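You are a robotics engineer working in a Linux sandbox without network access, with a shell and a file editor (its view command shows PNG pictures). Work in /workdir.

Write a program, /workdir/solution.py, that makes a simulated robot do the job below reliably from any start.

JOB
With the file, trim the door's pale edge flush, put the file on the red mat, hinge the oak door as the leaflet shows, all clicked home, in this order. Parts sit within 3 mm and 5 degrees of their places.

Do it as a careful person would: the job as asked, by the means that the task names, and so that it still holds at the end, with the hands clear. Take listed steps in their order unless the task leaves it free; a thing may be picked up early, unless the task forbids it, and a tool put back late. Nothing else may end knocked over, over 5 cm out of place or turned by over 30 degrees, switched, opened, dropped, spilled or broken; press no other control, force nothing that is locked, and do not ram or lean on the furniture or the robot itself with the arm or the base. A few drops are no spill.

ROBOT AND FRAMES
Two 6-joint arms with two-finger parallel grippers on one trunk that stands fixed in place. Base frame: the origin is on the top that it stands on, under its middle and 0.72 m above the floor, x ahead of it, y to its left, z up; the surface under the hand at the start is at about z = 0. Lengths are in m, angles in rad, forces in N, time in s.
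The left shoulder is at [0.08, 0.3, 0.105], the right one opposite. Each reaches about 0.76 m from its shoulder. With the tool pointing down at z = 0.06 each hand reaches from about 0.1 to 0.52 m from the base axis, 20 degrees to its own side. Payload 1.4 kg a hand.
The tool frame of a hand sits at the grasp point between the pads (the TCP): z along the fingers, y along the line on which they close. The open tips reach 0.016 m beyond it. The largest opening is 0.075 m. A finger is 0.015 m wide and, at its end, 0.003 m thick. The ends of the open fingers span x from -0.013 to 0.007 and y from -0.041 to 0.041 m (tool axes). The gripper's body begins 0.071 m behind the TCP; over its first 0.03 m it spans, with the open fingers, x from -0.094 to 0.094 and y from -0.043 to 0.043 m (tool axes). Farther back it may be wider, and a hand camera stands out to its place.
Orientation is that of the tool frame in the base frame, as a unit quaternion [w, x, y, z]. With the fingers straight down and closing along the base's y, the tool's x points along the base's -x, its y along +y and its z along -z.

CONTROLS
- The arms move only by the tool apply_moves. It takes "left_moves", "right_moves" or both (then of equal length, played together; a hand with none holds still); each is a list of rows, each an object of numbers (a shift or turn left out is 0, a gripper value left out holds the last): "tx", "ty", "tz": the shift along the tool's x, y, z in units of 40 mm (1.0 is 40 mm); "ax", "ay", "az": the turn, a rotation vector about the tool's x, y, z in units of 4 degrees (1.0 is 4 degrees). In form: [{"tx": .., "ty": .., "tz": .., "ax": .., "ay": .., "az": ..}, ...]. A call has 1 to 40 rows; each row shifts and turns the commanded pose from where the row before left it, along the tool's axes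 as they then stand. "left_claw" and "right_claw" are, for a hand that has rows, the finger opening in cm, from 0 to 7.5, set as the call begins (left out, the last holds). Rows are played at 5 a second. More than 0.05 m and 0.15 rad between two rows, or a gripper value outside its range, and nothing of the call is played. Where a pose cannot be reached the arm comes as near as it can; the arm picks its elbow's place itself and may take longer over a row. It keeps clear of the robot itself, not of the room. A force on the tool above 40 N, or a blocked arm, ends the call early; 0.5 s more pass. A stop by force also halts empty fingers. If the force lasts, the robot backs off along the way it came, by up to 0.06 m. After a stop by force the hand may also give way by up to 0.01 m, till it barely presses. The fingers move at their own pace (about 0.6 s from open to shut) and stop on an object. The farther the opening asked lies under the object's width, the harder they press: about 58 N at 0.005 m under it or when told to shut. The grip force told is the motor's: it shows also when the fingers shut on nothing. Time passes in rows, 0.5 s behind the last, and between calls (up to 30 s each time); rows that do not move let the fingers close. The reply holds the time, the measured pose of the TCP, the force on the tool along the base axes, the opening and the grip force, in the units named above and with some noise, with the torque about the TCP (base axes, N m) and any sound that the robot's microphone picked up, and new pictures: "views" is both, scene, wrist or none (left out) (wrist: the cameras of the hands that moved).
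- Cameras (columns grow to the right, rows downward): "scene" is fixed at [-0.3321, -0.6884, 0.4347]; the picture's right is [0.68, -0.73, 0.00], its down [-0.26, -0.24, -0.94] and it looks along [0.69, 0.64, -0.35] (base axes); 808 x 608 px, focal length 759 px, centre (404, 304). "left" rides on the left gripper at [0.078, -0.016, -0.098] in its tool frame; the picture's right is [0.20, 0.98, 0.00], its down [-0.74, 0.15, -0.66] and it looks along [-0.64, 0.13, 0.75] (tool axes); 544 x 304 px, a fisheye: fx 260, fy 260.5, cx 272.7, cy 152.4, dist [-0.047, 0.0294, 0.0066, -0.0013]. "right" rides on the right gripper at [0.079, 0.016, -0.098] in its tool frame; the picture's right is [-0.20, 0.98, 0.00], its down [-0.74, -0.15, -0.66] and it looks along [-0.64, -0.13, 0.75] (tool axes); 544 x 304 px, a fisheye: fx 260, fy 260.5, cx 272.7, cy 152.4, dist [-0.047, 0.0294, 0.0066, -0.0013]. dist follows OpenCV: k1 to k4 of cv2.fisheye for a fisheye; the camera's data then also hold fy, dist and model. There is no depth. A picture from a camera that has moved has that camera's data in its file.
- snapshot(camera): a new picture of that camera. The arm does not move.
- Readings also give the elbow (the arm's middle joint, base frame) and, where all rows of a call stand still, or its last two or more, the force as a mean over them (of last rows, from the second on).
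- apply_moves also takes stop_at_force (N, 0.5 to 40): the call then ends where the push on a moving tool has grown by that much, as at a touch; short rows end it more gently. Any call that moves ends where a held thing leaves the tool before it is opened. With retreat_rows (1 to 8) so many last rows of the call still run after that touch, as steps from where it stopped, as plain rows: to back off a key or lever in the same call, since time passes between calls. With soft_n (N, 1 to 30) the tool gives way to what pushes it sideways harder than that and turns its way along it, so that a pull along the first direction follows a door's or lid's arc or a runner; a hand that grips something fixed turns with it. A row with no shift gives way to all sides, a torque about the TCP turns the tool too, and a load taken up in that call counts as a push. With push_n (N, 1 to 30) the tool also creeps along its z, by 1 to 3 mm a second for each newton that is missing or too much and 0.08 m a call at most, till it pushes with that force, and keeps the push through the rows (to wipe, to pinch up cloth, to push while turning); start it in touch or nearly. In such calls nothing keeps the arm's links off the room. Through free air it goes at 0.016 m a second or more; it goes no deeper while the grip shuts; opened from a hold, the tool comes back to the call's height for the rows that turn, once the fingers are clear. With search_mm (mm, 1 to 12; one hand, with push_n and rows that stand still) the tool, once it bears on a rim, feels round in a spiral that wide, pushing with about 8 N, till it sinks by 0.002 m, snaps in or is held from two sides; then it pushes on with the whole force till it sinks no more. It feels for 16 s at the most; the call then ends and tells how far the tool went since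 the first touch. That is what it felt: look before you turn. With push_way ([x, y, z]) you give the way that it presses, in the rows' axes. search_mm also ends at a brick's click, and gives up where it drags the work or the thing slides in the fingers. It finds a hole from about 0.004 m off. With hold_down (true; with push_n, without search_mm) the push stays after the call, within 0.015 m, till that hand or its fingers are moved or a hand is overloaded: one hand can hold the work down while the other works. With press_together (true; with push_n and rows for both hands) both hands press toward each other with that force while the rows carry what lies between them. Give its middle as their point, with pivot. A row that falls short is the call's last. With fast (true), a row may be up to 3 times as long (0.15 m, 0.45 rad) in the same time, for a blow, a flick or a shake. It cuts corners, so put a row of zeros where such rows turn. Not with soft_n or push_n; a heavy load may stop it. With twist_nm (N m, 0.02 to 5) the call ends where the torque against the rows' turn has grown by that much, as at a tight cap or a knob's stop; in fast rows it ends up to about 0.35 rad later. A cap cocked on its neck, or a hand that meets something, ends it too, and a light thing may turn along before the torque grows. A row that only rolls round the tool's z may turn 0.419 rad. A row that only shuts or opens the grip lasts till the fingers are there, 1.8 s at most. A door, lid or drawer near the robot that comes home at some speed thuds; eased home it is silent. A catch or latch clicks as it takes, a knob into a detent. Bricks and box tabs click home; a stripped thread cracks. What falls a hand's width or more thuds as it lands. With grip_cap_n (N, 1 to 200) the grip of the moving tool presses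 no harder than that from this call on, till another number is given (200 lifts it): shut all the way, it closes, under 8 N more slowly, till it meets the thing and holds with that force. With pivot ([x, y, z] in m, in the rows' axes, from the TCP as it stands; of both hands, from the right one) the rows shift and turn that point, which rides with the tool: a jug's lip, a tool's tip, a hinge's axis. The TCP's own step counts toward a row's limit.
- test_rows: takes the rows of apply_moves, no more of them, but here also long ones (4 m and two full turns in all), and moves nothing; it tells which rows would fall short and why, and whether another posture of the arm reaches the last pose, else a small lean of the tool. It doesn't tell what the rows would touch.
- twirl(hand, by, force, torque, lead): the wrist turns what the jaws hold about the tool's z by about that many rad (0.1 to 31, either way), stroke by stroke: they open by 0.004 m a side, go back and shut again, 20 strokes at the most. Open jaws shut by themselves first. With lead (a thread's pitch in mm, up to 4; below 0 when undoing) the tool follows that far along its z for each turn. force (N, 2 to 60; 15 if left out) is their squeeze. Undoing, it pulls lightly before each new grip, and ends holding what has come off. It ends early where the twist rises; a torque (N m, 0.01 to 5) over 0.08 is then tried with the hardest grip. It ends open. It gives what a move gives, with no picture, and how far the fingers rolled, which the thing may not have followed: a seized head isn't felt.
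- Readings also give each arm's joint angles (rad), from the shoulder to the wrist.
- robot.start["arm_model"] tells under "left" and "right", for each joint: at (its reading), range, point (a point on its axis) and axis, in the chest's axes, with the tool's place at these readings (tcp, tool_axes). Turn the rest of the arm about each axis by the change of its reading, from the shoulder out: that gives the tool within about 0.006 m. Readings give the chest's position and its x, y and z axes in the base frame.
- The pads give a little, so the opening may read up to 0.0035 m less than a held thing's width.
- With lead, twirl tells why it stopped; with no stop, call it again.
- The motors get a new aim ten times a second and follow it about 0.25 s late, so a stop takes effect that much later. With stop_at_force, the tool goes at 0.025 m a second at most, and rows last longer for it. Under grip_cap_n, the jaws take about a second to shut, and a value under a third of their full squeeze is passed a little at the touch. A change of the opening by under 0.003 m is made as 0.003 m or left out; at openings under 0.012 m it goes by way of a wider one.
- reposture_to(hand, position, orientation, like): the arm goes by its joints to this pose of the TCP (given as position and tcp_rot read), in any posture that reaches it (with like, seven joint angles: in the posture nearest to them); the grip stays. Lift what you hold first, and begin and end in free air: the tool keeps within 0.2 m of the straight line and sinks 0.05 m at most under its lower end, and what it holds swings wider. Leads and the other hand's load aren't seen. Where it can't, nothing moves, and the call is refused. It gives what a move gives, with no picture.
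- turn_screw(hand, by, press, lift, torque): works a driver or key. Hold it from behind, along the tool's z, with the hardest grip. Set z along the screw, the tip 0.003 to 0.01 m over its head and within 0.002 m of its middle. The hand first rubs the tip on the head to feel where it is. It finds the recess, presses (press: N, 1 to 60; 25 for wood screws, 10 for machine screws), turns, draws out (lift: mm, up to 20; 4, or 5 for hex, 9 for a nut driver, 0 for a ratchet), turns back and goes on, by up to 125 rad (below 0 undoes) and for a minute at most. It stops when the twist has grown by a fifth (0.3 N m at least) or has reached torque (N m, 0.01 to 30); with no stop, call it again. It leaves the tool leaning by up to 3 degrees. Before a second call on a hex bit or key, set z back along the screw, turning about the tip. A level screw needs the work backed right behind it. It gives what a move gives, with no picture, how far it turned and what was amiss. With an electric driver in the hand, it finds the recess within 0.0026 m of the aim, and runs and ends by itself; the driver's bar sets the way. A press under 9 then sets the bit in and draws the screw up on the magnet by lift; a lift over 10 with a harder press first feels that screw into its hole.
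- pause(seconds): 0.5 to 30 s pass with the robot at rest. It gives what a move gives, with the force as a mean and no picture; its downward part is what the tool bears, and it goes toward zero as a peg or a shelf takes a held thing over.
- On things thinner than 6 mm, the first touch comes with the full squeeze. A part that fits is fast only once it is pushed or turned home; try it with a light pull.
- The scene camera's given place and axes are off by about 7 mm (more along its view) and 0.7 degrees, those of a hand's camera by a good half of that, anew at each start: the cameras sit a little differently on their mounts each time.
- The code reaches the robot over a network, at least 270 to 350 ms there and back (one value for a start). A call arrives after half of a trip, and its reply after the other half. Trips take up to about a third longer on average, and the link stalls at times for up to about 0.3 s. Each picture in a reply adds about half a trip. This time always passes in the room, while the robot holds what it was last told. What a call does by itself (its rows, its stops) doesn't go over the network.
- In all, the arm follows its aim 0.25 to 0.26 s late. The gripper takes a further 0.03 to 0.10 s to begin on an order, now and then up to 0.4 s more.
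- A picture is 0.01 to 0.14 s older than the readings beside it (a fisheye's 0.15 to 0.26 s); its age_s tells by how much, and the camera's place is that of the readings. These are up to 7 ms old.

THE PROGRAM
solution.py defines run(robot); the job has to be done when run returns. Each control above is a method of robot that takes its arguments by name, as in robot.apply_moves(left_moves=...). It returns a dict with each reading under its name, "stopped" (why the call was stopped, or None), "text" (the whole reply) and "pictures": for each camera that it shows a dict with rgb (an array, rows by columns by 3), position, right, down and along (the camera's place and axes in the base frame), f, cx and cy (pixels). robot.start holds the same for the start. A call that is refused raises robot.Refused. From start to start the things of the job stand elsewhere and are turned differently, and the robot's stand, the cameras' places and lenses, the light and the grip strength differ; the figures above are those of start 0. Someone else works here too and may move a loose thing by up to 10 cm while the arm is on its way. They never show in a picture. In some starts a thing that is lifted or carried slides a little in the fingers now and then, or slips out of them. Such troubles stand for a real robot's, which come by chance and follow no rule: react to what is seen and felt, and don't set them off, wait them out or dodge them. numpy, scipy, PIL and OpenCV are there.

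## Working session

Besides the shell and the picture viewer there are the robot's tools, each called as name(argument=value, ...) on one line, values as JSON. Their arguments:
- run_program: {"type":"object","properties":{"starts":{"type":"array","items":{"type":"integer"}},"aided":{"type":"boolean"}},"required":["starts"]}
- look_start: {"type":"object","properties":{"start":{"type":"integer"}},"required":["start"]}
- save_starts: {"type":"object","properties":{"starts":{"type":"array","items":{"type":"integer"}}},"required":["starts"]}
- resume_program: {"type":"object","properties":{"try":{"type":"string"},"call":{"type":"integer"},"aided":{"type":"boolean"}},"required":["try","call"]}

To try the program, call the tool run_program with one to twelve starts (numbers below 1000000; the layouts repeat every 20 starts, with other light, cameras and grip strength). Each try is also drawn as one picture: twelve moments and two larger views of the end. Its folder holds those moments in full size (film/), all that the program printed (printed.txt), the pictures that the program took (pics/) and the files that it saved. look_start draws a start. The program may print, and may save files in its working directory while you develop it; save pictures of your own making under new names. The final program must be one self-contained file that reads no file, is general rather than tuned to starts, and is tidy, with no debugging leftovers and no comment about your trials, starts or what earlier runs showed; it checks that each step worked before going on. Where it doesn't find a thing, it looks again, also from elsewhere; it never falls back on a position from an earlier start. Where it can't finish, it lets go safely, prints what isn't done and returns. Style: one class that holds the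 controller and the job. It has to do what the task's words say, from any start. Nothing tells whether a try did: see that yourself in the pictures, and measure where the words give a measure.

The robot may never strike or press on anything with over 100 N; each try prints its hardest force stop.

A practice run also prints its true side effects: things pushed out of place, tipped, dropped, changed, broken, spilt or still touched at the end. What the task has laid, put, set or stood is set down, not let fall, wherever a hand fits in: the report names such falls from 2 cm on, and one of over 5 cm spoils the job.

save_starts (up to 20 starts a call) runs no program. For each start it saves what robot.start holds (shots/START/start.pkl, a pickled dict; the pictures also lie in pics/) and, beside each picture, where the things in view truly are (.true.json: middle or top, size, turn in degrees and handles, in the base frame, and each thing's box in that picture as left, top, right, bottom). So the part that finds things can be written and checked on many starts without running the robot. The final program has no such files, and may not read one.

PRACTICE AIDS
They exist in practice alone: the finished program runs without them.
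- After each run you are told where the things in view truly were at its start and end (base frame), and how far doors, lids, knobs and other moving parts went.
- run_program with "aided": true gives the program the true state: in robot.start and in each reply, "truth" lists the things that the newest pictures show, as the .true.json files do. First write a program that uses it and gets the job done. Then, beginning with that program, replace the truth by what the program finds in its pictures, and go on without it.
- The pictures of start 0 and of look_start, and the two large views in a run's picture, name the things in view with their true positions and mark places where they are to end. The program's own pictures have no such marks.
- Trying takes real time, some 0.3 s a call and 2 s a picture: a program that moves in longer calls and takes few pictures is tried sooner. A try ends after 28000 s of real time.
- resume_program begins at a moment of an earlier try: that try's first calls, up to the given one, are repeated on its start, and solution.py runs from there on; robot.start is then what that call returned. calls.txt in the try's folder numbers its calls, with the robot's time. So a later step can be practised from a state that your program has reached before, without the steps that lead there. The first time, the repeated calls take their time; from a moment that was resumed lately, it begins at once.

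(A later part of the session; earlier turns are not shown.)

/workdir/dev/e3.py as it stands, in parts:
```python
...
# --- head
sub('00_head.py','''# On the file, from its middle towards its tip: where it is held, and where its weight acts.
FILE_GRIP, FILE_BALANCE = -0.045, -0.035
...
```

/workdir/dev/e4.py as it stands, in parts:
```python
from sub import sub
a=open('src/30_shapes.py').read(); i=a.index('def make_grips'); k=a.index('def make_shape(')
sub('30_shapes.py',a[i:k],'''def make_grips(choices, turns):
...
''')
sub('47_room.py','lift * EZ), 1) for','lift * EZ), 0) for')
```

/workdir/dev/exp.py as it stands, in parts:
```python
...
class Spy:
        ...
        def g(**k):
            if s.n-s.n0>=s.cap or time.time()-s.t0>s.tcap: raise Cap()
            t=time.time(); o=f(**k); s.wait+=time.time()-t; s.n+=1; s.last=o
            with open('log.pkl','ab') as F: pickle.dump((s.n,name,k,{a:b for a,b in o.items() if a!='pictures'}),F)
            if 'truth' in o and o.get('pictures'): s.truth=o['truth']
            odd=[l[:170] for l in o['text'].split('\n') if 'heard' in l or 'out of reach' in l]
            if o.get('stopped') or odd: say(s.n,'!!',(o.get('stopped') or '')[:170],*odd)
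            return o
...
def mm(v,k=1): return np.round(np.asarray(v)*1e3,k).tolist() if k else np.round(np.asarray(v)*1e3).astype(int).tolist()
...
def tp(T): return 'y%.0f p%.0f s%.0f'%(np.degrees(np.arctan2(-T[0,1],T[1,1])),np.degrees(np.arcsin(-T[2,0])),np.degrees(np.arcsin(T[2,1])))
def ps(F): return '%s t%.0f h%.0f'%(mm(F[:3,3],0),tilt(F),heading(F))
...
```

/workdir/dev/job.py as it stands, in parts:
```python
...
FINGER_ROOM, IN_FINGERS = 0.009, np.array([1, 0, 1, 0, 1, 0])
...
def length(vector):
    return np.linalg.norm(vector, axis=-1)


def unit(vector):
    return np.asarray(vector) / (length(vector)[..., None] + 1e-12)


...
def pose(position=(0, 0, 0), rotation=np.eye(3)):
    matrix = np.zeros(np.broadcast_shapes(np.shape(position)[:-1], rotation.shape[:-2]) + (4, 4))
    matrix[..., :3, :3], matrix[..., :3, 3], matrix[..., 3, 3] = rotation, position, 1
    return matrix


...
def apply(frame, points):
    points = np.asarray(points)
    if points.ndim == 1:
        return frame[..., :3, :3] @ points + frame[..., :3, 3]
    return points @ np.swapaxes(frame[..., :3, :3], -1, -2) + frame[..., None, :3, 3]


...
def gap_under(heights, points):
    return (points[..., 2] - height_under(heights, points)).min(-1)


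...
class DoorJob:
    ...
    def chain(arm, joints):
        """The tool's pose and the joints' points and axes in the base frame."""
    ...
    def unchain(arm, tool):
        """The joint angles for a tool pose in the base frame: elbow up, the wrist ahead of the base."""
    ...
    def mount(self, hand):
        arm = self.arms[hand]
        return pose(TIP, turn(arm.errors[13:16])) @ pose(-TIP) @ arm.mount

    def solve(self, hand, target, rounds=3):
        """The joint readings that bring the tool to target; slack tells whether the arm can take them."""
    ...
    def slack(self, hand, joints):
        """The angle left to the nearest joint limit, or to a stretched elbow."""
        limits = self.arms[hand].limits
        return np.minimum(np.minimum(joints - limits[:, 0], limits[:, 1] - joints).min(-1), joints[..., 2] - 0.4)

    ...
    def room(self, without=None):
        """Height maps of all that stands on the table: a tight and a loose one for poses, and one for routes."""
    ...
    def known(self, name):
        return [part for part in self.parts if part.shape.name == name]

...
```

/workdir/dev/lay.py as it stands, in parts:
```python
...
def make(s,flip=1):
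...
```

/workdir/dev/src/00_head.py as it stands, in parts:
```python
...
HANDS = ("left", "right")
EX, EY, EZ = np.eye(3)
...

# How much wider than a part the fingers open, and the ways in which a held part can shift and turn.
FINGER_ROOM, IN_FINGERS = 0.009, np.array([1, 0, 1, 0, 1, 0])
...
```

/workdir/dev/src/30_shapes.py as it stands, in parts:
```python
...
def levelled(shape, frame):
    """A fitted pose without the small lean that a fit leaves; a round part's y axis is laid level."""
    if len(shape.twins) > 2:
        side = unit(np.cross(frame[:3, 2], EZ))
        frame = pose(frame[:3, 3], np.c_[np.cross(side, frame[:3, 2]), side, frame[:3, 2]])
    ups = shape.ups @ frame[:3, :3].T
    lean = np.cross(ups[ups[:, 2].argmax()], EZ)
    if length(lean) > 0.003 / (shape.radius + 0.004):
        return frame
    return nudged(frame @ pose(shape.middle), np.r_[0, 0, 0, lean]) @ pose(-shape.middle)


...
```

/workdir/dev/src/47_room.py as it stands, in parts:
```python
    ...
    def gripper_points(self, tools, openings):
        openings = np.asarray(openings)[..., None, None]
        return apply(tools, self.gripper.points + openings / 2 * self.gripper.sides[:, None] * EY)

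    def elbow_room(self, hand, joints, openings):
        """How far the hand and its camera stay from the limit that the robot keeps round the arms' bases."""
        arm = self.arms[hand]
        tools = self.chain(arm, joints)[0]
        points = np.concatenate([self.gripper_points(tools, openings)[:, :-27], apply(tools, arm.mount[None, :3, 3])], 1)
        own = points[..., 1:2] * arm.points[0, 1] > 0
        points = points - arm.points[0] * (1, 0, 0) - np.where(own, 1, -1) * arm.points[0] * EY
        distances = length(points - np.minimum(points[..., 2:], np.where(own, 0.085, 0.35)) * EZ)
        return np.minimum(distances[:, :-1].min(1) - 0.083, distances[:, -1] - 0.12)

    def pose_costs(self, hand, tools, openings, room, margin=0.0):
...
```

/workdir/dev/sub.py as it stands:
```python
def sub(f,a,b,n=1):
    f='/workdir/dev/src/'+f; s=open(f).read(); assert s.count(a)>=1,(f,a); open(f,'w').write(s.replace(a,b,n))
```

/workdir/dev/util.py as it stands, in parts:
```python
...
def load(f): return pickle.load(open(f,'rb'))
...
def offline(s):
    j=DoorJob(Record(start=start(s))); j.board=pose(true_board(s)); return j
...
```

```bash
cd /workdir/dev/src; cat 80_job.py; cat ../exp.py ../lay.py
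```

```text
    # ------------------------------------------------------------------ the job

    def put_aside(self, hand):
        """Leaves what the hand holds on the nearest free place; looks for it if it has slipped out."""
        part, spot = self.arms[hand].held, self.tool(hand)[:3, 3]
        if part is None:
            return
        frames = np.array([part.pose] + self.resting_poses(part)[0])
        costs = self.pose_costs(hand, frames @ inverse(part.in_hand), part.width + FINGER_ROOM, self.room())
        costs += 10 * length(frames[:, :3, 3] - spot) + 2 * length(twist_between(self.held_pose(hand), frames)[:, 3:])
        for frame in frames[np.argsort(costs)[:3]]:
            if self.holds(hand) and self.leave(hand, frame):
                return
        spot = self.tool(hand)[:3, 3]
        self.let_go(hand, 0.06)
        self.find_again(part, spot)

    def leave(self, hand, frame):
        in_cup = self.arms[hand].held.shape.name == "hinge" and frame[2, 3] > DOOR_TOP - 0.003
        return self.insert(hand, frame) if in_cup else self.put_down(hand, frame)

    def advance(self, part, seat):
        """Takes a loose thing one stage on its way to seat, and leaves the hand empty; tells whether it is there."""
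        if not part.sharp and not self.examine(part):
            self.find_again(part, part.pose[:3, 3])
            return False
        plan = self.best_plan(part, seat)
        self.note("plan", part, plan)
        if not np.isfinite(plan.cost):
            part.sharp = False
            return False
        part.pose = part.pose @ plan.twin
        done = self.pick(plan.hand, part, plan.grip)
        if done and plan.final and part.shape.name != "file":
            part.seated = done = self.insert(plan.hand, plan.target)
        elif done:
            done = self.leave(plan.hand, plan.target)
        self.put_aside(plan.hand)
        return done and plan.final

    def hinge_door(self):
        """Fits hinges, pins and covers in the leaflet's order; returns what is not done."""
        seats = [Record(name=name, pose=pose(np.add((CUP_X, y, DOOR_TOP), offset)), part=None, tries=0)
                 for name, offsets in SEATS.items() for y in (-CUP_Y, CUP_Y) for offset in offsets]
        while True:
            empty = [seat for seat in seats if not any(
                part.seated and length(part.pose[:3, 3] - seat.pose[:3, 3]) < 0.005 for part in self.known(seat.name))]
            if not empty:
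                return None
            seat = min((seat for seat in empty if seat.name == empty[0].name), key=lambda seat: seat.tries // 8)
            if all(part.seated for part in self.known(seat.name)):
                self.find([seat.name])
            loose = [part for part in self.known(seat.name) if not part.seated]
            if not loose or seat.tries >= 16:
                return f"not every {seat.name} is fitted, and the steps after that are left"
            if not any(part is seat.part for part in loose):
                seat.part = min(loose, key=lambda part: self.plan(part, seat.pose, False).cost)
            seat.tries += 1
            self.advance(seat.part, seat.pose)

    def proud_places(self):
        """Where along the door's edge the pale band still stands over the top, or could not be seen."""
        ys = np.arange(-0.144, 0.145, 0.002)
        ridges, distances = np.ones(len(ys)), np.full(len(ys), 0.26)
        for y, swerve in ((-0.1, 10), (0, 20), (0.1, 25), (-0.12, -10), (0.12, -10), (-0.05, 30), (0.05, -20)):
            if (distances[np.abs(ys - y) < 0.05] >= 0.26).any():
                for view in self.views_of(np.array([EDGE_X, y, DOOR_TOP]), (swerve,), 0.18, True):
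                    ridge, seen = ridge_heights(view, ys)
                    distance = length(np.stack(np.broadcast_arrays(EDGE_X, ys, DOOR_TOP), 1) - view.frame[:3, 3])
                    nearer = seen & (distance < distances)
                    ridges[nearer], distances[nearer] = ridge[nearer], distance[nearer]
        self.note("ridges", ridges)
        return ys[np.convolve(ridges > 0.13, np.ones(9), "same") >= 7]

    def stroke_costs(self, in_hand, ends, room):
        """For strokes between the ends at each of several yaws: their cost, and the file's poses at the ends."""
        yaws, ys = combinations(np.arange(-47.5, 76, 5), ends)
        frames = filing_pose(ys, yaws)
        costs = self.pose_costs("right", frames @ inverse(in_hand), 0.025, room) + np.abs(yaws - 50) / 80
        handle = self.shapes["file"].outline[self.shapes["file"].outline[:, 0] < FILE_GRIP - 0.02]
        costs[gap_under(room[2], apply(frames, handle)) < 0.002] = np.inf
        return costs.reshape(-1, len(ends)).sum(1), frames.reshape(-1, len(ends), 4, 4)

    def filing_grip(self, file, stretches):
        """The grip, from the handle's side, that suits both the file as it lies and the strokes; None if none does."""
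        grips, room = file.shape.grips, self.room(file)
        costs = self.grip_costs("right", file.shape, file.pose[None], room)[0][0]
        usable = np.flatnonzero(np.isfinite(costs) & (grips.frames[:, 0, 0] < 0) & (grips.frames[:, 0, 2] > 0.25))
        totals = [costs[grip] + sum(min(self.stroke_costs(inverse(grips.frames[grip]), ends, room)[0].min(), 50)
                                    for ends in stretches) + 30 * abs(grips.frames[grip, 0, 2] - 0.42) for grip in usable]
        return usable[np.argmin(totals)] if totals else None

    def file_stretch(self, ends):
        """Draws the held file to and fro over a stretch of the edge; tells whether the grip was still fit for it."""
        file = self.arms["right"].held
        costs, frames = self.stroke_costs(file.in_hand, ends, self.room())
        first, last = frames[costs.argmin()]
        self.note("stretch", ends, heading(first), costs.min())
        if not np.isfinite(costs.min()) or self.hover("right", shifted(first, 0.015 * EZ)) is None:
            return self.holds("right")
        if abs(file.creep) > 8:
            return False
        shares = np.tile((0, 1 / 3, 2 / 3, 1, 1, 1, 2 / 3, 1 / 3, 0, 0), 3)
        forces = np.outer(np.tile((1, 1, 1, 1, 0.7, -1, -1, -1, -1, -0.7), 3), 3 * EY) - 6.5 * EZ
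        stroke, contact = last[:3, 3] - first[:3, 3], apply(file.in_hand, filing_contact(heading(first)))
        tools, sound = shifted(first @ inverse(file.in_hand), np.outer(shares, stroke)), True
        self.move("right", tools[0], step=0.008)
        for _ in range(round(0.3 / length(stroke))):
            sound = self.press("right", contact, tools, forces) and self.holds("right")
            miss = self.held_pose("right")[:3, 3] - first[:3, 3]
            self.note("stroked", first)
            if not sound or miss[2] < -0.006:
                self.shunned.append(("right", tools[0]))
                sound = False
                break
            tools = shifted(tools, -0.5 * miss[0] * EX)
        if self.holds("right"):
            self.move("right", shifted(self.tool("right"), 0.012 * EZ), step=0.01)
        return sound

    def trim_edge(self):
        """Files the edge flush and leaves the file on the mat; returns what is not done."""
        bounds = np.linspace(-DOOR_HALF[1], DOOR_HALF[1], 7)
        stretches = [(first - 0.005, last + 0.005) for first, last in zip(bounds, bounds[1:])]
        rest, todo = laid_file(self.shapes["file"], (0, MAT_Y, 0), 30.0, self.floor), stretches
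        for _ in range(20):
            self.find(["file"])
            if self.missing("file"):
                return "the file was not found"
            file = self.known("file")[0]
            if not file.sharp and not self.examine(file):
                self.find_again(file, file.pose[:3, 3])
                continue
            on_mat = (np.abs(twist_between(rest, file.pose)) < (0.02, 0.02, 0.004, 0.2, 0.05, 0.2)).all()
            if on_mat and not todo:
                return None
            grip = self.filing_grip(file, todo) if todo else None
            if grip is None:
                self.advance(file, rest)
                continue
            if self.pick("right", file, grip):
                while todo and self.file_stretch(todo[0]):
                    todo = todo[1:]
            if self.holds("right"):
                self.put_down("right", rest)
            self.put_aside("right")
            if not todo:
                places = self.proud_places()
                todo = [ends for ends in stretches if ((places > ends[0] + 0.004) & (places < ends[1] - 0.004)).any()]
        return "the edge is not flush all along" if todo else "the file is not on the mat"

    def do_job(self):
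        """Returns what is not done, or None."""
        if not self.get_bearings():
            return "the job board was not found"
        self.search(list(HOLDERS), NEAR_SPOTS, (0,))
        trouble = self.trim_edge()
        if trouble:
            return trouble + ", so the door is not hinged"
        self.find(list(HOLDERS))
        return self.hinge_door()

    def run(self):
        try:
            trouble = self.do_job()
        except self.robot.Refused as refusal:
            trouble = f"the robot refused a move ({refusal})"
        for hand in sorted(HANDS, key=lambda hand: self.arms[hand].parked):
            self.put_aside(hand)
            if self.arms[hand].sighted:
                self.park(hand)
        print(f"Not done: {trouble}." if trouble else "The edge is flush, the file is on the mat and the door is hinged.")


def run(robot):
    DoorJob(robot).run()
import os, time, glob
from util import *
class Cap(Exception): pass
class Spy:
    """counts calls, keeps replies"""
    def __init__(s,robot,n=0): s.n0=n; s.cap=10**9; s.t0=time.time(); s.wait=0; s.tcap=10**9; s.r=robot; s.start=robot.start; s.Refused=robot.Refused; s.n=n; s.job=None; s.last=robot.start; s.truth=robot.start.get('truth') or []
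    def __getattr__(s,name):
        f=getattr(s.r,name)
        def g(**k):
            if s.n-s.n0>=s.cap or time.time()-s.t0>s.tcap: raise Cap()
            t=time.time(); o=f(**k); s.wait+=time.time()-t; s.n+=1; s.last=o
            with open('log.pkl','ab') as F: pickle.dump((s.n,name,k,{a:b for a,b in o.items() if a!='pictures'}),F)
            if 'truth' in o and o.get('pictures'): s.truth=o['truth']
            odd=[l[:170] for l in o['text'].split('\n') if 'heard' in l or 'out of reach' in l]
            if o.get('stopped') or odd: say(s.n,'!!',(o.get('stopped') or '')[:170],*odd)
            return o
        return g
def say(*a):
    with open('trace.txt','a') as F: print(*a,file=F)
def mm(v,k=1): return np.round(np.asarray(v)*1e3,k).tolist() if k else np.round(np.asarray(v)*1e3).astype(int).tolist()
def tw(a,b): return np.round(twist_between(a,b)*[1e3,1e3,1e3,57.3,57.3,57.3],1).tolist()
def tilt(F): return np.degrees(np.arccos(np.clip(F[2,2],-1,1)))
def tp(T): return 'y%.0f p%.0f s%.0f'%(np.degrees(np.arctan2(-T[0,1],T[1,1])),np.degrees(np.arcsin(-T[2,0])),np.degrees(np.arcsin(T[2,1])))
def ps(F): return '%s t%.0f h%.0f'%(mm(F[:3,3],0),tilt(F),heading(F))
class Exp(DoorJob):
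    def __init__(s,robot,resume=None):
        if resume:
            s.__dict__.update(load(resume)); n=s.robot; s.robot=Spy(robot,n[0]); s.robot.start=n[1]; s.nv=1000; s.reading=robot.start
            s.shapes,s.floor,s.gripper=make_shapes(),make_floor(),make_gripper()
            for p in s.parts: p.shape=s.shapes[p.shape.name]; p.trusted=getattr(p,'trusted',False)
            s.clicks=0
            for a in s.arms.values(): a.side=getattr(a,'side',None)
        else:
            super().__init__(Spy(robot)); s.nv=0
            s.num=int(os.getcwd().split('start')[1].split('_')[0]); s.origin=true_board(s.num)
    def checkpoint(s,name):
        d=dict(s.__dict__); d['robot']=(s.robot.n,s.robot.start)
        for k in ('shapes','floor','gripper'): d.pop(k)
        pickle.dump(d,open(f'ck_{name}.pkl','wb')); (name[0]!='p') and say('checkpoint',name,'call',s.robot.n,s.clock())
    def look(s,hand,*a,**k):
        v=super().look(hand,*a,**k); s.nv+=1
        d=Record(**{k:x for k,x in vars(v).items() if k not in('smooth','blocked','gripper')}); d.truth=s.robot.truth; d.origin=s.origin; d.opening=s.opening(hand); d.call=s.robot.n
        d.mount=s.mount(hand); h=s.arms[hand].held; d.held=h and (h.shape.name,h.in_hand); d.parts=[(p.shape.name,p.pose,p.seated) for p in s.parts if p is not h]
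        pickle.dump(d,open(f'v{s.nv:03d}.pkl','wb')); s.last=v
        if v.agree<.6 or length(v.twist[:3])>.003 and s.nv>8 and not np.any(s.arms[hand].strain): say(s.robot.n,f'   look v{s.nv} agree {v.agree:.2f} twist',mm(v.twist[:3]))
        return v
    def vs(s,shape,F):
        L=[t for t in s.robot.truth if t['name'].split()[-1]==shape.name and 'goal' not in t['name']]
        if not L or F is None: return 'no truth'
        c=apply(F,shape.corners); c=(c.min(0)+c.max(0))/2 if 0 else apply(F,shape.middle)
        t=min(L,key=lambda t:length(np.array(t['centre'])-s.origin-c))
        return 'err %s t%s y%s'%(mm(c+s.origin-t['centre']),t['tilt'],t['yaw'])
    def note(s,what,*a):
        n=s.robot.n
        if what in('examine','hover'): p,F,sh=a; say(n,f'v{s.nv}',what,p.shape.name,F is not None and ps(F),'share %.2f'%sh,s.vs(p.shape,F),*(['moved',tw(p.pose,F)] if what=='hover' else []))
        elif what=='in hand':
            p,F,sh=a; h=[h for h in HANDS if s.arms[h].held is p][0]; d=tw(p.in_hand,F)
            say(n,f'v{s.nv}',' in hand',d[0::2],'share %.2f'%sh,'agree %.2f'%s.last.agree,ps(s.tool(h)@F),s.vs(p.shape,s.tool(h)@F))
        elif what=='shut': p,h,T=a; say(n,' shut miss',tw(T,s.tool(h)),'w',s.opening(h))
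        elif what=='shake': h,F,d=a; H=s.held_pose(h); say(n,f'v{s.nv}   shake drift',mm(d),'seen',tw(F,H),'agree %.2f'%s.last.agree,s.vs(s.arms[h].held.shape,H))
        elif what=='push': say(n,'   push',a[2],tw(a[1],s.tool(a[0]))[:3],'F',s.reading[a[0]+'_force'])
        elif what=='stroked':
            d=tw(a[0],s.held_pose('right'))
            if max(map(abs,d))>7: say(n,'   stroked',d)
        elif what=='plan':
            p,q=a; G=p.shape.grips.frames[q.grip]; s.checkpoint(f'p{n}')
            say(n,'PLAN',p.shape.name,ps(p.pose),'c %.1f'%q.cost,q.hand,'g%.0f/%.1f'%(p.shape.grips.widths[q.grip]*1e3,p.shape.grips.costs[q.grip]),tp(p.pose@q.twin@G),'->',ps(q.target),tp(q.target@G),'final' if q.final else 'stage')
        elif what=='ridges': say(n,'ridges',np.round(a[0][::5]*100).astype(int).tolist())
        else: say(n,'  ',what,*[np.round(x,3) if not isinstance(x,str) else x for x in a])
    def trim_edge(s):
        s.checkpoint('trim'); return super().trim_edge()
    def hinge_door(s):
        s.checkpoint('hinge'); return super().hinge_door()

    def clock(s): return 'real %.0f wait %.0f cpu %.0f'%(time.time()-s.robot.t0,s.robot.wait,time.process_time())
    def go(s,f,calls=700,secs=2400):
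        import cProfile,traceback
        s.robot.cap,s.robot.tcap=calls,secs; pr=cProfile.Profile(time.process_time)
        try: say('RESULT',pr.runcall(f))
        except Cap: say('CAPPED')
        except Exception: say(traceback.format_exc())
        pr.dump_stats('prof'); say('end call',s.robot.n,s.clock()); print(*open('trace.txt').readlines()[-2:])
from exp import *
import json
def truth_parts(s):
    seen={}
    for f in glob.glob(f'/workdir/shots/{s}/pics/*.true.json'):
        for t in json.load(open(f))['things']:
            if t['name'].split()[-1] in('hinge','pin','cover'): seen[tuple(t['centre'])]=t
    b=true_board(s); out=[(t['name'].split()[-1],np.array(c)-b,t['tilt'],t['yaw']) for c,t in seen.items()]
    if s==4: out.append(('pin',np.array([-.233,.223,.006]),91,-90))
    if s==15: out.append(('pin',np.array([0,.3,.017]),0,0))
    return out
def make(s,flip=1):
    j=offline(s); j.parts=[]
    for n,c,t,y in truth_parts(s):
        sh=j.shapes[n]
        R=turn_about(EZ,y+90.)@turn_about(EY,float(t)) if n=='hinge' else turn_about(EZ,float(y)+(90 if n=='cover' else 0))@turn_about(EX,float(t*flip))
        F=pose(c-R@sh.middle,R)
        if t>10 or c[2]<.015: F=dropped(sh,F,j.floor) if n!='hinge' else F
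        for k,P,G in load('/workdir/dev/loose.pkl').get(s,[]):
            if k==n and length(P-c)<.005 and length(apply(G,sh.middle)-c)<.005 and flip==1: F=G
        if s==17 and n=='cover' and c[0]<-.17: F=dropped(sh,pose(c-turn_about(EZ,-90.*flip)@turn_about(EX,41.)@sh.middle,turn_about(EZ,-90.*flip)@turn_about(EX,41.)),j.floor)
        j.parts.append(Record(shape=sh,pose=F,sharp=True,seated=False,trusted=False,in_hand=None,loose=min(length(F[:2,3]-m) for m in HOLDERS[n])>.004))
    return j
def seats(): return [Record(name=name, pose=pose(np.add((CUP_X, y, DOOR_TOP), offset))) for name, offsets in SEATS.items() for y in (-CUP_Y, CUP_Y) for offset in offsets]
def show(j,part,seat,quiet=False):
    out=[]
    for k in range(4):
        p=j.best_plan(part,seat); G=part.shape.grips.frames[p.grip]
        out.append(' '.join(map(str,('c%.1f'%p.cost,p.hand[0],'g%.0f/%.1f'%(part.shape.grips.widths[p.grip]*1e3,part.shape.grips.costs[p.grip]),tp(part.pose@p.twin@G),'->',ps(p.target),tp(p.target@G)))))
        if not np.isfinite(p.cost): return out,False
        part.pose=p.target
        if p.final: break
    return out,True
if __name__=='__main__':
  import sys
  for s in map(int,sys.argv[2:]):
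    j=make(s,int(sys.argv[1])); print('==',s)
    for seat in seats():
        part=min([p for p in j.known(seat.name) if not p.seated],key=lambda p:j.plan(p,seat.pose,False).cost); was=ps(part.pose)
        out,ok=show(j,part,seat.pose); part.seated=True; part.pose=seat.pose
        if part.loose or not ok or len(out)>1: print('  ',seat.name,was,' | '.join(out) if not ok or part.loose else len(out))
```

```bash
cd /workdir/dev; cat t68.py; echo ------; cat t66.py | head -60; echo -----; cat t55.py; cat sub.py build.sh full.py split.py; python -c "
import numpy as np; print(np.load('sph.npy',allow_pickle=True))"
```

```text
from t66 import T,claw,mode,pts,arms
from exp import *
from scipy.optimize import least_squares
B=np.array([[.06,.3,.1,0],[.06,.365,.035,-.0],[.06,.235,.035,0],[.06,.3,.03,-.03],[0,0,.035,0],[-.0,0,.12,-.02],[-.0,0,.2,-.02],[0,0,.28,-.02],[0,0,.36,-.02]])
S=np.array([[.094,-.022,-.069,.063],[.092,-.018,-.109,.076],[-.045,0,-.13,.09],[-.052,0,-.157,.098],[-.045,0,-.22,.098],[-.031,0,-.082,.109],[.004,.045,-.071,.065],[-.0,-.043,-.076,.066],[-.08,.04,-.076,.07],[-.08,-.04,-.076,.07]])
F=np.array([[-0.003,-.004,.004,.077],[0.002,.01,-.028,.072],[-.039,-.01,-.058,.103],[-.086,.016,-.059,.075],[0,.02,-.058,.073]])
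n=S.size; m=B.size
def model(x,T,claw):
    P,r=pts(x[m:m+n].reshape(-1,4),x[m+n:].reshape(-1,4),T,claw); b=x[:m].reshape(-1,4); P[...,1]=np.abs(P[...,1])
    d=np.sqrt(np.maximum((P*P).sum(-1)[:,None]-2*np.einsum('bk,npk->nbp',b[:,:3],P)+(b[:,:3]**2).sum(1)[:,None],0))-r-b[:,3:]
    return d.reshape(len(T),-1),P
def fj(x,T,claw):
    d,P=model(x,T,claw); k=d.argmin(1); N=P.shape[1]; ib,ip=k//N,k%N; a=np.arange(len(T)); b=x[:m].reshape(-1,4)
    Pt,_=pts(x[m:m+n].reshape(-1,4),x[m+n:].reshape(-1,4),T,claw); u=unit(P[a,ip]-b[ib,:3]); J=np.zeros((len(T),len(x)))
    for c in range(3): J[a,ib*4+c]=-u[:,c]
    J[a,ib*4+3]=-1; u[:,1]*=np.sign(Pt[a,ip,1]); g=np.einsum('nij,ni->nj',T[:,:3,:3],u); ns,nf=len(S),len(F)
    g[:,1]*=np.where(ip>=ns+nf,-1,1); ip=np.where(ip>=ns+nf,ip-nf,ip)
    for c in range(3): J[a,m+ip*4+c]=g[:,c]
    J[a,m+ip*4+3]=-1
    return d[a,k],J,ib,ip
if __name__=='__main__':
  x0=np.r_[B.ravel(),S.ravel(),F.ravel()]; best=(9e9,x0); R=np.random.default_rng(0)
  for trial in range(14):
    x=best[1].copy()
    if trial:
        r,J,ib,ip=fj(x,T,claw); x+=R.normal(size=len(x))*.004
        for i in range(len(S)+len(F)):
            if (ip==i).sum()<25: o=R.choice(np.flatnonzero(np.bincount(ip,abs(r),len(S)+len(F))>.3)); x[m+4*i:m+4*i+4]=x[m+4*o:m+4*o+4]+np.r_[R.normal(size=3)*.015,-.008]
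    for it in range(30):
        r,J,ib,ip=fj(x,T,claw); w=1/(1+(r/.003)**2)**.5; A=J.T@(J*w[:,None])+np.eye(len(x))*2; x=x-np.linalg.solve(A,J.T@(w*r))*.8
    e=np.abs(r).mean()
    if e<best[0]: best=(e,x.copy())
  x=best[1]; r,J,ib,ip=fj(x,T,claw); np.save('sph.npy',x)
  for md in set(mode): print(md,mm(np.percentile(r[mode==md],[.5,2,10,50,90,98,99.5])))
  for i,s in enumerate(x[:m].reshape(-1,4)): print('B',mm(s,0),(ib==i).sum(),mm(r[ib==i].std()) if (ib==i).any() else '')
  for i,s in enumerate(x[m:].reshape(-1,4)): print('SF'[i>=len(S)],mm(s,0),(ip==i).sum(),mm(r[ip==i].std()) if (ip==i).any() else '')
------
from exp import *
from scipy.optimize import least_squares
D,arms=load('probes30.pkl'); M=np.diag([1,-1,1,1.])
L=[r for r in D if r.hit and 'body' in r.why and len(r.line)>1]
T=np.array([r.T if r.h=='left' else M@r.T@M for r in L]); claw=np.array([r.claw for r in L]); mode=np.array([r.mode for r in L])
def pts(S,F,T,claw):
    P=[apply(T,S[:,:3])]+[apply(T,(F[:,:3]+claw[:,None,None]/2*EY)*(1,s,1)) for s in (1,-1)]
    return np.concatenate(P,1),np.r_[S[:,3],F[:,3],F[:,3]]
def obst(P,o):
    Q=np.stack([P[...,0]-.06,np.abs(P[...,1])-.3,P[...,2]],-1)
    box=lambda Q,c,h:length(np.maximum(np.abs(Q-c)-np.abs(h),0))
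    a=box(Q,(o[0],0,0),o[1:4])
    b=box(Q,(o[4],0,0),o[5:8])+o[8]
    c=np.hypot(P[...,0]-o[9],P[...,1])+o[10]
    d=np.hypot(np.maximum(np.hypot(Q[...,0],Q[...,1])-o[11],0),np.maximum(Q[...,2]-o[12],0))+o[13]
    return a,b,c,d
S=np.array([[.09,-.024,-.065,.04],[.09,-.018,-.11,.05],[-.05,0,-.13,.07],[-.047,0,-.17,.07],[-.032,0,-.081,.08],[-.0,.043,-.076,.045],[-.0,-.043,-.076,.045],[-.08,.04,-.076,.045],[-.08,-.04,-.076,.045]])
F=np.array([[0,0,.01,.04],[0,.01,-.03,.045],[-.038,0,-.057,.06],[-.085,.02,-.061,.045],[0,.02,-.058,.045]])
o=np.array([0,.02,.02,.12,.003,.02,.09,.02,.01,0,0,.025,.11,0]); n=S.size; m=len(o)
def f(x,k=False,T=T,claw=claw):
    P,r=pts(x[m:m+n].reshape(-1,4),x[m+n:].reshape(-1,4),T,claw); d=np.concatenate([a-r for a in obst(P,x[:m])],1)
    return d.argmin(1) if k else d.min(1)
if __name__=='__main__':
  x0=x=np.r_[o,S.ravel(),F.ravel()]
  for it in range(3): x=least_squares(lambda y:np.r_[f(y,False,T[it%2::2],claw[it%2::2]),.07*(y-x0)],x,loss='soft_l1',f_scale=.002,max_nfev=20).x
  r=f(x); k=f(x,True); print('o',mm(x[:m])); N=len(S)+2*len(F)
  for md in set(mode): print(md,mm(np.percentile(r[mode==md],[.5,2,10,50,90,98,99.5])))
  A=np.vstack([x[m:m+n].reshape(-1,4)]+[x[m+n:].reshape(-1,4)]*2)
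  for i,s in enumerate(A): print(mm(s,0),[int((k==i+N*c).sum()) for c in range(4)],mm(r[k%N==i].std()) if (k%N==i).any() else '')
  np.save('sph.npy',x)
-----
from lay import *
for s in (4,5,10):
    j=make(s); part=[p for p in j.known('pin') if tilt(p.pose)>80 and p.pose[0,3]<-.18][0]; sh=part.shape; room=j.room(part)
    print(s,mm(apply(j.board,part.pose[:3,3])))
    for hand in HANDS:
        T=(part.pose@sh.twins)[:,None]@sh.grips.frames; kind=np.broadcast_to(np.arange(T.shape[1])//90,T.shape[:2]).ravel(); T=T.reshape(-1,4,4)
        ok=(T[:,2,2]<-.5)&(abs(T[:,2,1])<.6); T=T[ok]; kind=kind[ok]; w=np.array([.013,.013,.022,.022])[kind]+FINGER_ROOM
        q=j.solve(hand,T); sl=j.slack(hand,q); fr=j.elbow_room(hand,q,w)
        P=j.gripper_points(T,w)-np.outer(j.gripper.margins,EZ); g=gap_under(room[0],P)
        score=np.minimum(np.minimum((sl-.05)/10,fr),g*3)
        for k in range(4):
            i=np.argmax(np.where(kind==k,score,-9)); print('  ',hand,k,tp(T[i]),'slack %.2f'%sl[i],'free',mm(fr[i]),'gap',mm(g[i]))
def sub(f,a,b,n=1):
    f='/workdir/dev/src/'+f; s=open(f).read(); assert s.count(a)>=1,(f,a); open(f,'w').write(s.replace(a,b,n))
#!/bin/sh
cd /workdir/dev; cat src/*.py > job.py
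import sys, os; sys.path.insert(0,'/workdir/dev')
from exp import *
def run(robot):
    j=Exp(robot); j.go(j.run,560,1800)
import sys, os; sys.path.insert(0,'/workdir/dev')
from exp import *
def run(robot):
    j=Exp(robot)
    def hinge():
        j.get_bearings(); j.search(list(HOLDERS), NEAR_SPOTS, (0,)); j.find(list(HOLDERS)); say('found',j.clock())
        return j.hinge_door()
    def trim():
        j.get_bearings(); return j.trim_edge()
    j.go(trim if j.num>=140 else hinge,700,2600)
[ 6.18568699e-02  3.00035523e-01  1.01240079e-01  7.25742369e-03
  6.80743334e-02  3.74410594e-01  4.09656289e-02 -2.24413384e-02
  6.70621270e-02  2.24046694e-01  4.20176754e-02 -1.99093321e-02
  5.44998408e-02  3.00556229e-01  4.75792625e-02 -6.08606501e-03
  1.24660352e-02  6.61842850e-03  3.43199780e-02 -1.68576113e-02
  1.00481692e-02  8.37288088e-03  8.87352636e-02 -3.60759320e-02
 -4.82984026e-02 -1.86051333e-02  1.60576931e-01 -4.71652471e-03
 -3.17181999e-02  8.09404020e-02  2.68116764e-01 -5.27811448e-02
  1.31811458e-02 -1.72713457e-02  3.92923313e-01 -4.79650166e-02
  9.25761768e-02 -2.35903841e-02 -6.57020938e-02  5.44592306e-02
  8.85795065e-02 -1.77718202e-02 -1.11100969e-01  7.04055979e-02
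 -4.44664463e-02  2.38567064e-04 -1.44605691e-01  8.85907563e-02
 -4.86784534e-02 -8.72486734e-05 -1.83181443e-01  9.14789407e-02
 -6.07424387e-02  3.15796105e-02 -2.34664170e-01  9.00826966e-02
 -3.22517011e-02  7.71370688e-04 -7.94418897e-02  9.95806354e-02
 -1.25526443e-03  4.29348744e-02 -7.56012042e-02  6.02322533e-02
 -1.07424549e-03 -3.89426247e-02 -7.94658921e-02  5.80486117e-02
 -7.03003202e-02  1.25801321e-02 -7.96253747e-02  8.48283011e-02
 -7.51883620e-02 -2.52215887e-02 -7.71491568e-02  7.82747054e-02
 -1.56025212e-03 -1.44862066e-03  7.52678469e-03  6.76943145e-02
  6.25074201e-04  8.08260362e-03 -2.88288634e-02  6.72182365e-02
 -3.85086880e-02 -6.18648639e-03 -5.51177154e-02  9.13872386e-02
 -8.38995892e-02  1.74460145e-02 -6.11088857e-02  6.89189962e-02
  1.41979686e-04  1.92307086e-02 -5.81784278e-02  6.67609950e-02]
```

```bash
cd /workdir/dev; cp -r src src_029; cat > e10.py <<'EOF'
from sub import sub
sub('00_head.py','''# How much wider than a part''','''# Balls (x, y, z, radius) which the robot keeps apart: on its left half in the base frame, and on the left
# hand and on one of its shut fingers in the tool frame.
BODY_BALLS = np.array([(62, 300, 101, 62), (68, 374, 41, 33), (67, 224, 42, 35), (54, 301, 48, 49), (12, 7, 34, 38),
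                       (10, 8, 89, 19), (-48, -19, 161, 50), (-32, 81, 268, 2)]) / 1000
HAND_BALLS = np.array([(93, -24, -66, 0), (89, -18, -111, 15), (-44, 0, -145, 34), (-49, 0, -183, 36), (-61, 32, -235, 35),
                       (-32, 1, -79, 45), (-1, 43, -76, 5), (-1, -39, -79, 3), (-70, 13, -80, 30), (-75, -25, -77, 23)]) / 1000
FINGER_BALLS = np.array([(-2, -1, 8, 13), (1, 8, -29, 12), (-39, -6, -55, 36), (-84, 17, -61, 14), (0, 19, -58, 12)]) / 1000

# How much wider than a part''')
sub('47_room.py','''        """How far the hand and its camera stay from the limit that the robot keeps round the arms' bases."""
        arm = self.arms[hand]
        tools = self.chain(arm, joints)[0]
        points = np.concatenate([self.gripper_points(tools, openings)[:, :-27], apply(tools, arm.mount[None, :3, 3])], 1)
        own = points[..., 1:2] * arm.points[0, 1] > 0
        points = points - arm.points[0] * (1, 0, 0) - np.where(own, 1, -1) * arm.points[0] * EY
        distances = length(points - np.minimum(points[..., 2:], np.where(own, 0.085, 0.35)) * EZ)
        return np.minimum(distances[:, :-1].min(1) - 0.083, distances[:, -1] - 0.12)
''','''        """How far the hand stays from the limit that the robot keeps round itself, and from the other arm."""
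        arm = self.arms[hand]
        mirror = np.array([1, np.sign(arm.points[0, 1]), 1])
        balls = np.vstack([HAND_BALLS, FINGER_BALLS, FINGER_BALLS * (1, -1, 1, 1)])
        sides = np.repeat((0, 0.5, -0.5), (len(HAND_BALLS), len(FINGER_BALLS), len(FINGER_BALLS)))[:, None] * EY
        middles = apply(self.chain(arm, joints)[0], (balls[:, :3] + np.asarray(openings)[..., None, None] * sides) * mirror)
        other = middles - arm.points[0] * (1, -1, 0)
        gaps = length(other - np.minimum(other[..., 2:], 0.35) * EZ) - 0.075
        middles[..., 1] = np.abs(middles[..., 1])
        for ball in BODY_BALLS:
            gaps = np.minimum(gaps, length(middles - ball[:3]) - ball[3])
        return (gaps - balls[:, 3]).min(-1)
''')
sub('30_shapes.py','side = unit(np.cross(frame[:3, 2], EZ))','side = unit(np.cross(frame[:3, 2], EZ + 1e-5 * EX))')
EOF
python e10.py; sh build.sh; cat > t70.py <<'EOF'
from exp import *
D,arms=load('probes30.pkl')
j=offline(0)
L=[r for r in D if r.hit and 'body' in r.why and len(r.line)>1]
for h in HANDS:
    R=[r for r in L if r.h==h]
    T=np.array([r.T for r in R]); c=np.array([r.claw for r in R])
    q=j.unchain(j.arms[h],T); f=j.elbow_room(h,q,c)
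    print(h,len(R),mm(np.percentile(f,[.5,2,10,50,90,98,99.5])))
EOF
OMP_NUM_THREADS=1 python t70.py; (OMP_NUM_THREADS=1 timeout 550 python lay.py 1 1 4 10 11 > /tmp/a.txt 2>&1 &  OMP_NUM_THREADS=1 timeout 550 python lay.py 1 16 17 5 19 > /tmp/b.txt 2>&1; wait); cat /tmp/a.txt /tmp/b.txt
```

```text
left 5742 [-16.0, -9.2, -4.3, 0.2, 4.2, 11.1, 18.5]
right 992 [-36.5, -25.6, -11.9, -0.2, 4.3, 10.2, 16.9]
== 1
   pin [-186, 249, 12] t0 h-127 cinf l g13/0.0 y-127 p-0 s0 -> [-45, 385, 27] t180 h-165 y15 p-0 s-0
== 4
   pin [-188, 440, 12] t0 h-90 c0.6 l g13/0.0 y90 p16 s0 -> [18, -61, 53] t0 h-45 y-45 p16 s0
   pin [-110, 479, 7] t91 h177 c5.4 l g13/0.0 y87 p9 s-0 -> [-90, -90, 57] t90 h-105 y-60 p10 s-0 | c3.0 r g13/0.4 y-60 p-46 s-0 -> [18, 61, 53] t0 h45 y45 p44 s0
   pin [-234, 223, 7] t91 h-90 c13.3 l g15/5.0 y31 p-11 s12 -> [-45, 385, 24] t90 h-105 y-30 p-20 s0 | c2.9 l g13/0.4 y120 p-46 s-0 -> [18, 109, 53] t0 h-30 y-30 p44 s0
== 10
   hinge [-52, 449, 15] t16 h-69 c2.7 l g15/0.0 y-69 p-3 s-16 -> [28, 85, 50] t0 h0 y-0 p0 s0
   pin [-112, 346, 18] t0 h138 c0.5 l g13/0.0 y48 p8 s0 -> [18, -109, 53] t0 h-60 y-60 p8 s0
   pin [-185, -64, 12] t0 h33 c0.8 l g13/0.0 y3 p12 s0 -> [18, 61, 53] t0 h15 y15 p12 s0
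   pin [-192, 217, 7] t90 h174 c12.0 l g15/5.0 y-36 p0 s0 -> [-45, 385, 24] t90 h15 y30 p-0 s0 | c2.9 l g13/0.4 y60 p42 s0 -> [18, 109, 53] t0 h90 y90 p-48 s0
   cover [-191, 311, 22] t29 h174 c1.7 l g37/0.9 y84 p-5 s0 -> [67, -85, 72] t0 h0 y-90 p24 s0
   cover [-189, 250, 10] t31 h-0 c5.5 l g16/0.0 y0 p-13 s0 -> [-125, 285, 24] t0 h150 y150 p-44 s0 | c0.6 l g16/0.0 y-30 p8 s0 -> [67, 85, 72] t0 h0 y-0 p8 s0
== 11
   pin [-231, 297, 7] t91 h-86 c6.2 l g13/0.0 y4 p-29 s0 -> [-125, 285, 24] t90 h-0 y45 p-30 s0 | c2.9 l g13/0.4 y-135 p-46 s-0 -> [18, 109, 53] t0 h-45 y-45 p44 s0
   cover [75, 235, 18] t0 h0 2
== 16
   pin [-40, 433, 17] t0 h105 c1.0 l g13/0.4 y30 p20 s0 -> [18, -109, 53] t0 h-60 y-60 p20 s0
   pin [-182, 377, 12] t0 h-59 c2.4 l g13/0.4 y1 p4 s0 -> [18, 109, 53] t0 h-30 y-30 p4 s0
   cover [6, 448, 9] t90 h-178 c6.8 l g37/0.4 y92 p2 s0 -> [-90, 90, 58] t90 h0 y-90 p2 s0 | c3.9 r g37/0.9 y90 p46 s0 -> [67, -85, 72] t0 h0 y-90 p-44 s0
   cover [-192, 303, 9] t90 h-87 cinf l g16/0.0 y62 p-0 s90 -> [-192, 303, 9] t90 h-87 y62 p-0 s90
== 17
   pin [-223, 209, 7] t90 h17 c5.6 r g13/0.0 y17 p10 s-0 -> [-90, 90, 57] t90 h15 y60 p10 s-0 | c3.0 l g13/0.4 y60 p-46 s-0 -> [18, 109, 53] t0 h-45 y-45 p44 s0
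   cover [-186, 308, 6] t41 h-90 cinf l g16/0.0 y-90 p-0 s41 -> [-186, 308, 6] t41 h-90 y-90 p-0 s41
   cover [-52, 446, 6] t41 h16 c10.0 l g37/0.4 y-74 p43 s0 -> [-45, 385, 26] t90 h180 y90 p-6 s0 | c3.8 l g37/0.9 y90 p-46 s0 -> [67, 85, 72] t0 h0 y-90 p44 s0
== 5
   hinge [-194, 380, 15] t15 h-44 c1.5 l g15/0.0 y-45 p4 s14 -> [28, 85, 50] t0 h0 y-0 p8 s0
   pin [-79, 443, 12] t0 h70 c0.7 l g13/0.0 y85 p12 s0 -> [18, -109, 53] t0 h-60 y-60 p12 s0
   pin [-223, 155, 6] t90 h171 c10.1 l g22/2.0 y-99 p0 s0 -> [-125, 285, 24] t90 h45 y45 p0 s0 | c2.9 l g13/0.4 y135 p-46 s-0 -> [18, 109, 53] t0 h-15 y-15 p44 s0
== 19
   pin [-78, 439, 12] t0 h-46 c2.7 l g13/0.4 y89 p28 s0 -> [18, -61, 53] t0 h-60 y-60 p28 s0
   pin [-186, 347, 12] t0 h21 c2.9 l g13/0.4 y6 p-16 s0 -> [18, 61, 53] t0 h-150 y-150 p-16 s0
   pin [-46, 489, 7] t90 h-80 c5.5 l g13/0.0 y100 p2 s0 -> [50, 385, 24] t90 h-45 y-0 p2 s0 | c3.0 l g13/0.4 y-0 p42 s0 -> [18, 109, 53] t0 h75 y75 p-48 s0
   cover [-197, 193, 6] t41 h-111 c2.7 r g37/0.9 y-21 p5 s0 -> [67, -85, 72] t0 h0 y-90 p-36 s0
```

```bash
cd /workdir/dev; cat > t71.py <<'EOF'
from lay import *
import sys
for s,name,at in ((1,'pin',(-186,249)),(16,'cover',(-192,303)),(17,'cover',(-186,308)),(4,'pin',(-234,223)),(10,'pin',(-192,217)),(5,'pin',(-223,155)),(8,'pin',(-226,156))):
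    j=make(s); part=min(j.known(name),key=lambda p:length(p.pose[:2,3]*1e3-at)); sh=part.shape; room=j.room(part)
    print(s,name,ps(part.pose),'base',mm(apply(j.board,apply(part.pose,sh.middle))),'up',part.pose[:3,2].round(2), 'limits' if s==1 else '', np.degrees(j.arms['left'].limits).round().tolist() if s==1 else '')
    for hand in HANDS:
        T=(part.pose@sh.twins)[:,None]@sh.grips.frames; g=np.broadcast_to(np.arange(T.shape[1]),T.shape[:2]).ravel(); T=T.reshape(-1,4,4)
        ok=(T[:,2,2]<-.5)&(abs(T[:,2,1])<.7); T=T[ok]; g=g[ok]; w=sh.grips.widths[g]+FINGER_ROOM; kind=sh.grips.widths[g]*1e3+sh.grips.costs[g]/10
        q=j.solve(hand,T); sl=j.slack(hand,q); fr=j.elbow_room(hand,q,w)
        P=j.gripper_points(T,w)-np.outer(j.gripper.margins,EZ); gp=gap_under(room[0],P)
        score=np.minimum(np.minimum((sl-.05)/10,fr),gp*3)
        for k in np.unique(kind):
            i=np.argmax(np.where(kind==k,score,-9))
            if score[i]>-.03: print('  ',hand,'%.2f'%k,tp(T[i]),'slack %.2f'%sl[i],'free',mm(fr[i]),'gap',mm(gp[i]),np.degrees(q[i]).round().tolist())
EOF
OMP_NUM_THREADS=1 python t71.py; grep -n "def offline" -A22 util.py
```

```text
1 pin [-186, 249, 12] t0 h-127 base [133.0, 229.0, 10.6] up [0. 0. 1.] limits [[-148.0, 173.0], [-88.0, 118.0], [2.0, 175.0], [-88.0, 88.0], [2.0, 178.0], [-118.0, 118.0]]
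   left 13.00 y23 p-8 s0 slack 0.45 free 8.8 gap -2.1 [18.0, -23.0, 146.0, 62.0, 84.0, 40.0]
   left 13.04 y23 p-8 s0 slack 0.44 free 9.5 gap -0.3 [17.0, -23.0, 146.0, 63.0, 85.0, 40.0]
   left 15.50 y-22 p2 s30 slack 0.36 free 14.5 gap 6.1 [66.0, -6.0, 139.0, 67.0, 112.0, 47.0]
   right 13.00 y143 p32 s0 slack 0.37 free -18.9 gap -6.7 [76.0, 56.0, 44.0, 64.0, 60.0, -63.0]
   right 13.04 y83 p44 s0 slack 1.25 free -16.2 gap -5.4 [82.0, 31.0, 95.0, 8.0, 89.0, -0.0]
   right 15.50 y173 p22 s-30 slack 0.39 free 4.5 gap 1.3 [77.0, 35.0, 86.0, 30.0, 60.0, -96.0]
16 cover [-192, 303, 9] t90 h-87 base [176.7, 333.2, 8.8] up [-1.   -0.05 -0.  ]  
   left 37.04 y3 p-18 s-0 slack 0.45 free -7.9 gap -2.6 [-10.0, 1.0, 134.0, 62.0, 92.0, -7.0]
   left 37.09 y3 p-18 s-0 slack 0.44 free -8.1 gap -1.7 [-10.0, 1.0, 134.0, 63.0, 92.0, -7.0]
   right 37.04 y3 p-18 s-0 slack -0.16 free 8.4 gap -2.6 [72.0, 79.0, 14.0, 94.0, 72.0, 68.0]
   right 37.09 y3 p-18 s-0 slack -0.16 free 9.1 gap -1.7 [72.0, 79.0, 14.0, 95.0, 72.0, 68.0]
17 cover [-186, 308, 6] t41 h-90 base [183.0, 238.0, 6.7] up [-0.66 -0.    0.75]  
   left 37.04 y0 p-11 s0 slack 0.51 free 34.1 gap -3.6 [17.0, -4.0, 135.0, 59.0, 86.0, 17.0]
   left 37.09 y0 p-11 s0 slack 0.50 free 34.8 gap -1.8 [17.0, -4.0, 135.0, 59.0, 86.0, 17.0]
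   right 37.04 y0 p-11 s0 slack -0.16 free 16.8 gap -3.6 [70.0, 76.0, 14.0, 95.0, 79.0, 69.0]
   right 37.09 y0 p-11 s0 slack -0.16 free 17.1 gap -1.8 [70.0, 75.0, 14.0, 95.0, 79.0, 69.0]
4 pin [-234, 223, 7] t91 h-90 base [136.0, 253.0, 6.7] up [-1.   -0.   -0.02]  
   left 13.00 y1 p-1 s30 slack 0.37 free 14.1 gap -3.5 [49.0, -4.0, 141.0, 67.0, 108.0, 53.0]
   left 13.04 y1 p-1 s30 slack 0.36 free 15.2 gap -1.9 [49.0, -4.0, 141.0, 67.0, 108.0, 53.0]
   left 15.50 y31 p-7 s12 slack 0.41 free 6.2 gap 1.3 [16.0, -15.0, 145.0, 64.0, 93.0, 49.0]
   left 22.20 y-90 p-42 s1 slack 0.37 free -4.3 gap -4.7 [69.0, 17.0, 136.0, 67.0, 104.0, -16.0]
   right 13.00 y1 p-1 s30 slack 0.71 free -9.5 gap -3.5 [76.0, 43.0, 76.0, 30.0, 81.0, 77.0]
   right 13.04 y1 p-1 s30 slack 0.71 free -8.7 gap -1.9 [76.0, 43.0, 76.0, 30.0, 81.0, 77.0]
   right 15.50 y40 p-0 s37 slack 0.39 free -9.6 gap -3.8 [70.0, 61.0, 45.0, 52.0, 57.0, 37.0]
10 pin [-192, 217, 7] t90 h174 base [178.5, 347.2, 6.7] up [-1.   0.1 -0. ]  
   left 13.00 y-6 p-18 s0 slack 0.47 free -4.9 gap -1.9 [-10.0, 1.0, 135.0, 61.0, 95.0, -15.0]
   left 13.04 y-6 p-18 s0 slack 0.46 free -3.8 gap -4.1 [-10.0, 1.0, 135.0, 62.0, 95.0, -15.0]
   left 15.50 y-56 p12 s0 slack 0.44 free 18.5 gap 4.1 [-20.0, -33.0, 150.0, 59.0, 79.0, -75.0]
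   right 13.00 y-6 p-18 s0 slack -0.16 free -13.3 gap -1.9 [72.0, 79.0, 14.0, 92.0, 72.0, 77.0]
   right 13.04 y-6 p-18 s0 slack -0.16 free -12.6 gap -4.1 [72.0, 79.0, 14.0, 92.0, 72.0, 76.0]
   right 15.50 y144 p24 s13 slack -0.16 free -11.1 gap -5.9 [76.0, 77.0, 14.0, 91.0, 62.0, -65.0]
5 pin [-223, 155, 6] t90 h171 base [145.1, 235.4, 5.6] up [ 0.99 -0.16  0.  ]  
   left 13.00 y-9 p-10 s15 slack 0.46 free 19.8 gap -2.3 [37.0, -3.0, 138.0, 61.0, 98.0, 30.0]
   left 13.04 y-9 p-10 s15 slack 0.46 free 21.7 gap -0.6 [37.0, -3.0, 137.0, 62.0, 98.0, 30.0]
   left 15.50 y21 p4 s-0 slack 0.45 free 12.4 gap 3.7 [24.0, -29.0, 149.0, 57.0, 92.0, 44.0]
   left 22.20 y-99 p0 s0 slack 0.44 free 7.4 gap 1.6 [54.0, -28.0, 150.0, 58.0, 89.0, -46.0]
   right 13.00 y-9 p2 s30 slack 0.56 free -13.3 gap -4.6 [75.0, 37.0, 86.0, 25.0, 89.0, 86.0]
   right 13.04 y171 p12 s-30 slack 0.49 free -11.8 gap -3.8 [80.0, 36.0, 87.0, 25.0, 75.0, -90.0]
   right 15.50 y42 p15 s10 slack 0.33 free 1.5 gap 0.3 [78.0, 58.0, 42.0, 61.0, 91.0, 38.0]
   right 22.20 y81 p45 s-0 slack 1.25 free -16.1 gap -1.2 [81.0, 33.0, 95.0, 5.0, 90.0, 1.0]
8 pin [-227, 156, 7] t91 h-105 base [143.0, 86.0, 6.7] up [-0.97  0.26 -0.02]  
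   left 13.00 y-15 p-1 s0 slack 0.65 free 62.6 gap 3.0 [61.0, 2.0, 127.0, 51.0, 89.0, 46.0]
   left 13.04 y-15 p-1 s0 slack 0.64 free 63.8 gap 4.9 [61.0, 2.0, 126.0, 51.0, 89.0, 46.0]
   left 15.50 y15 p1 s-0 slack 0.66 free 35.2 gap 4.8 [59.0, -4.0, 132.0, 50.0, 90.0, 74.0]
   left 22.20 y-105 p-0 s1 slack 0.67 free 40.2 gap 2.4 [75.0, 4.0, 125.0, 50.0, 90.0, -30.0]
   right 13.00 y-15 p-1 s0 slack 0.51 free 65.7 gap 3.0 [72.0, 30.0, 90.0, 59.0, 88.0, 87.0]
   right 13.04 y-15 p-1 s0 slack 0.50 free 66.8 gap 4.9 [72.0, 30.0, 89.0, 59.0, 88.0, 87.0]
   right 15.50 y135 p-1 s-0 slack 0.43 free 26.8 gap 4.8 [84.0, 36.0, 80.0, 63.0, 90.0, -51.0]
   right 22.20 y75 p0 s-1 slack 0.39 free 42.3 gap 2.4 [78.0, 40.0, 73.0, 65.0, 90.0, 3.0]
29:def offline(s):
30-    j=DoorJob(Record(start=start(s))); j.board=pose(true_board(s)); return j
31-def calls(d):
32-    out=[]
33-    with open(d+'/log.pkl','rb') as F:
34-        while True:
35-            try: out.append(pickle.load(F))
36-            except EOFError: return out
```

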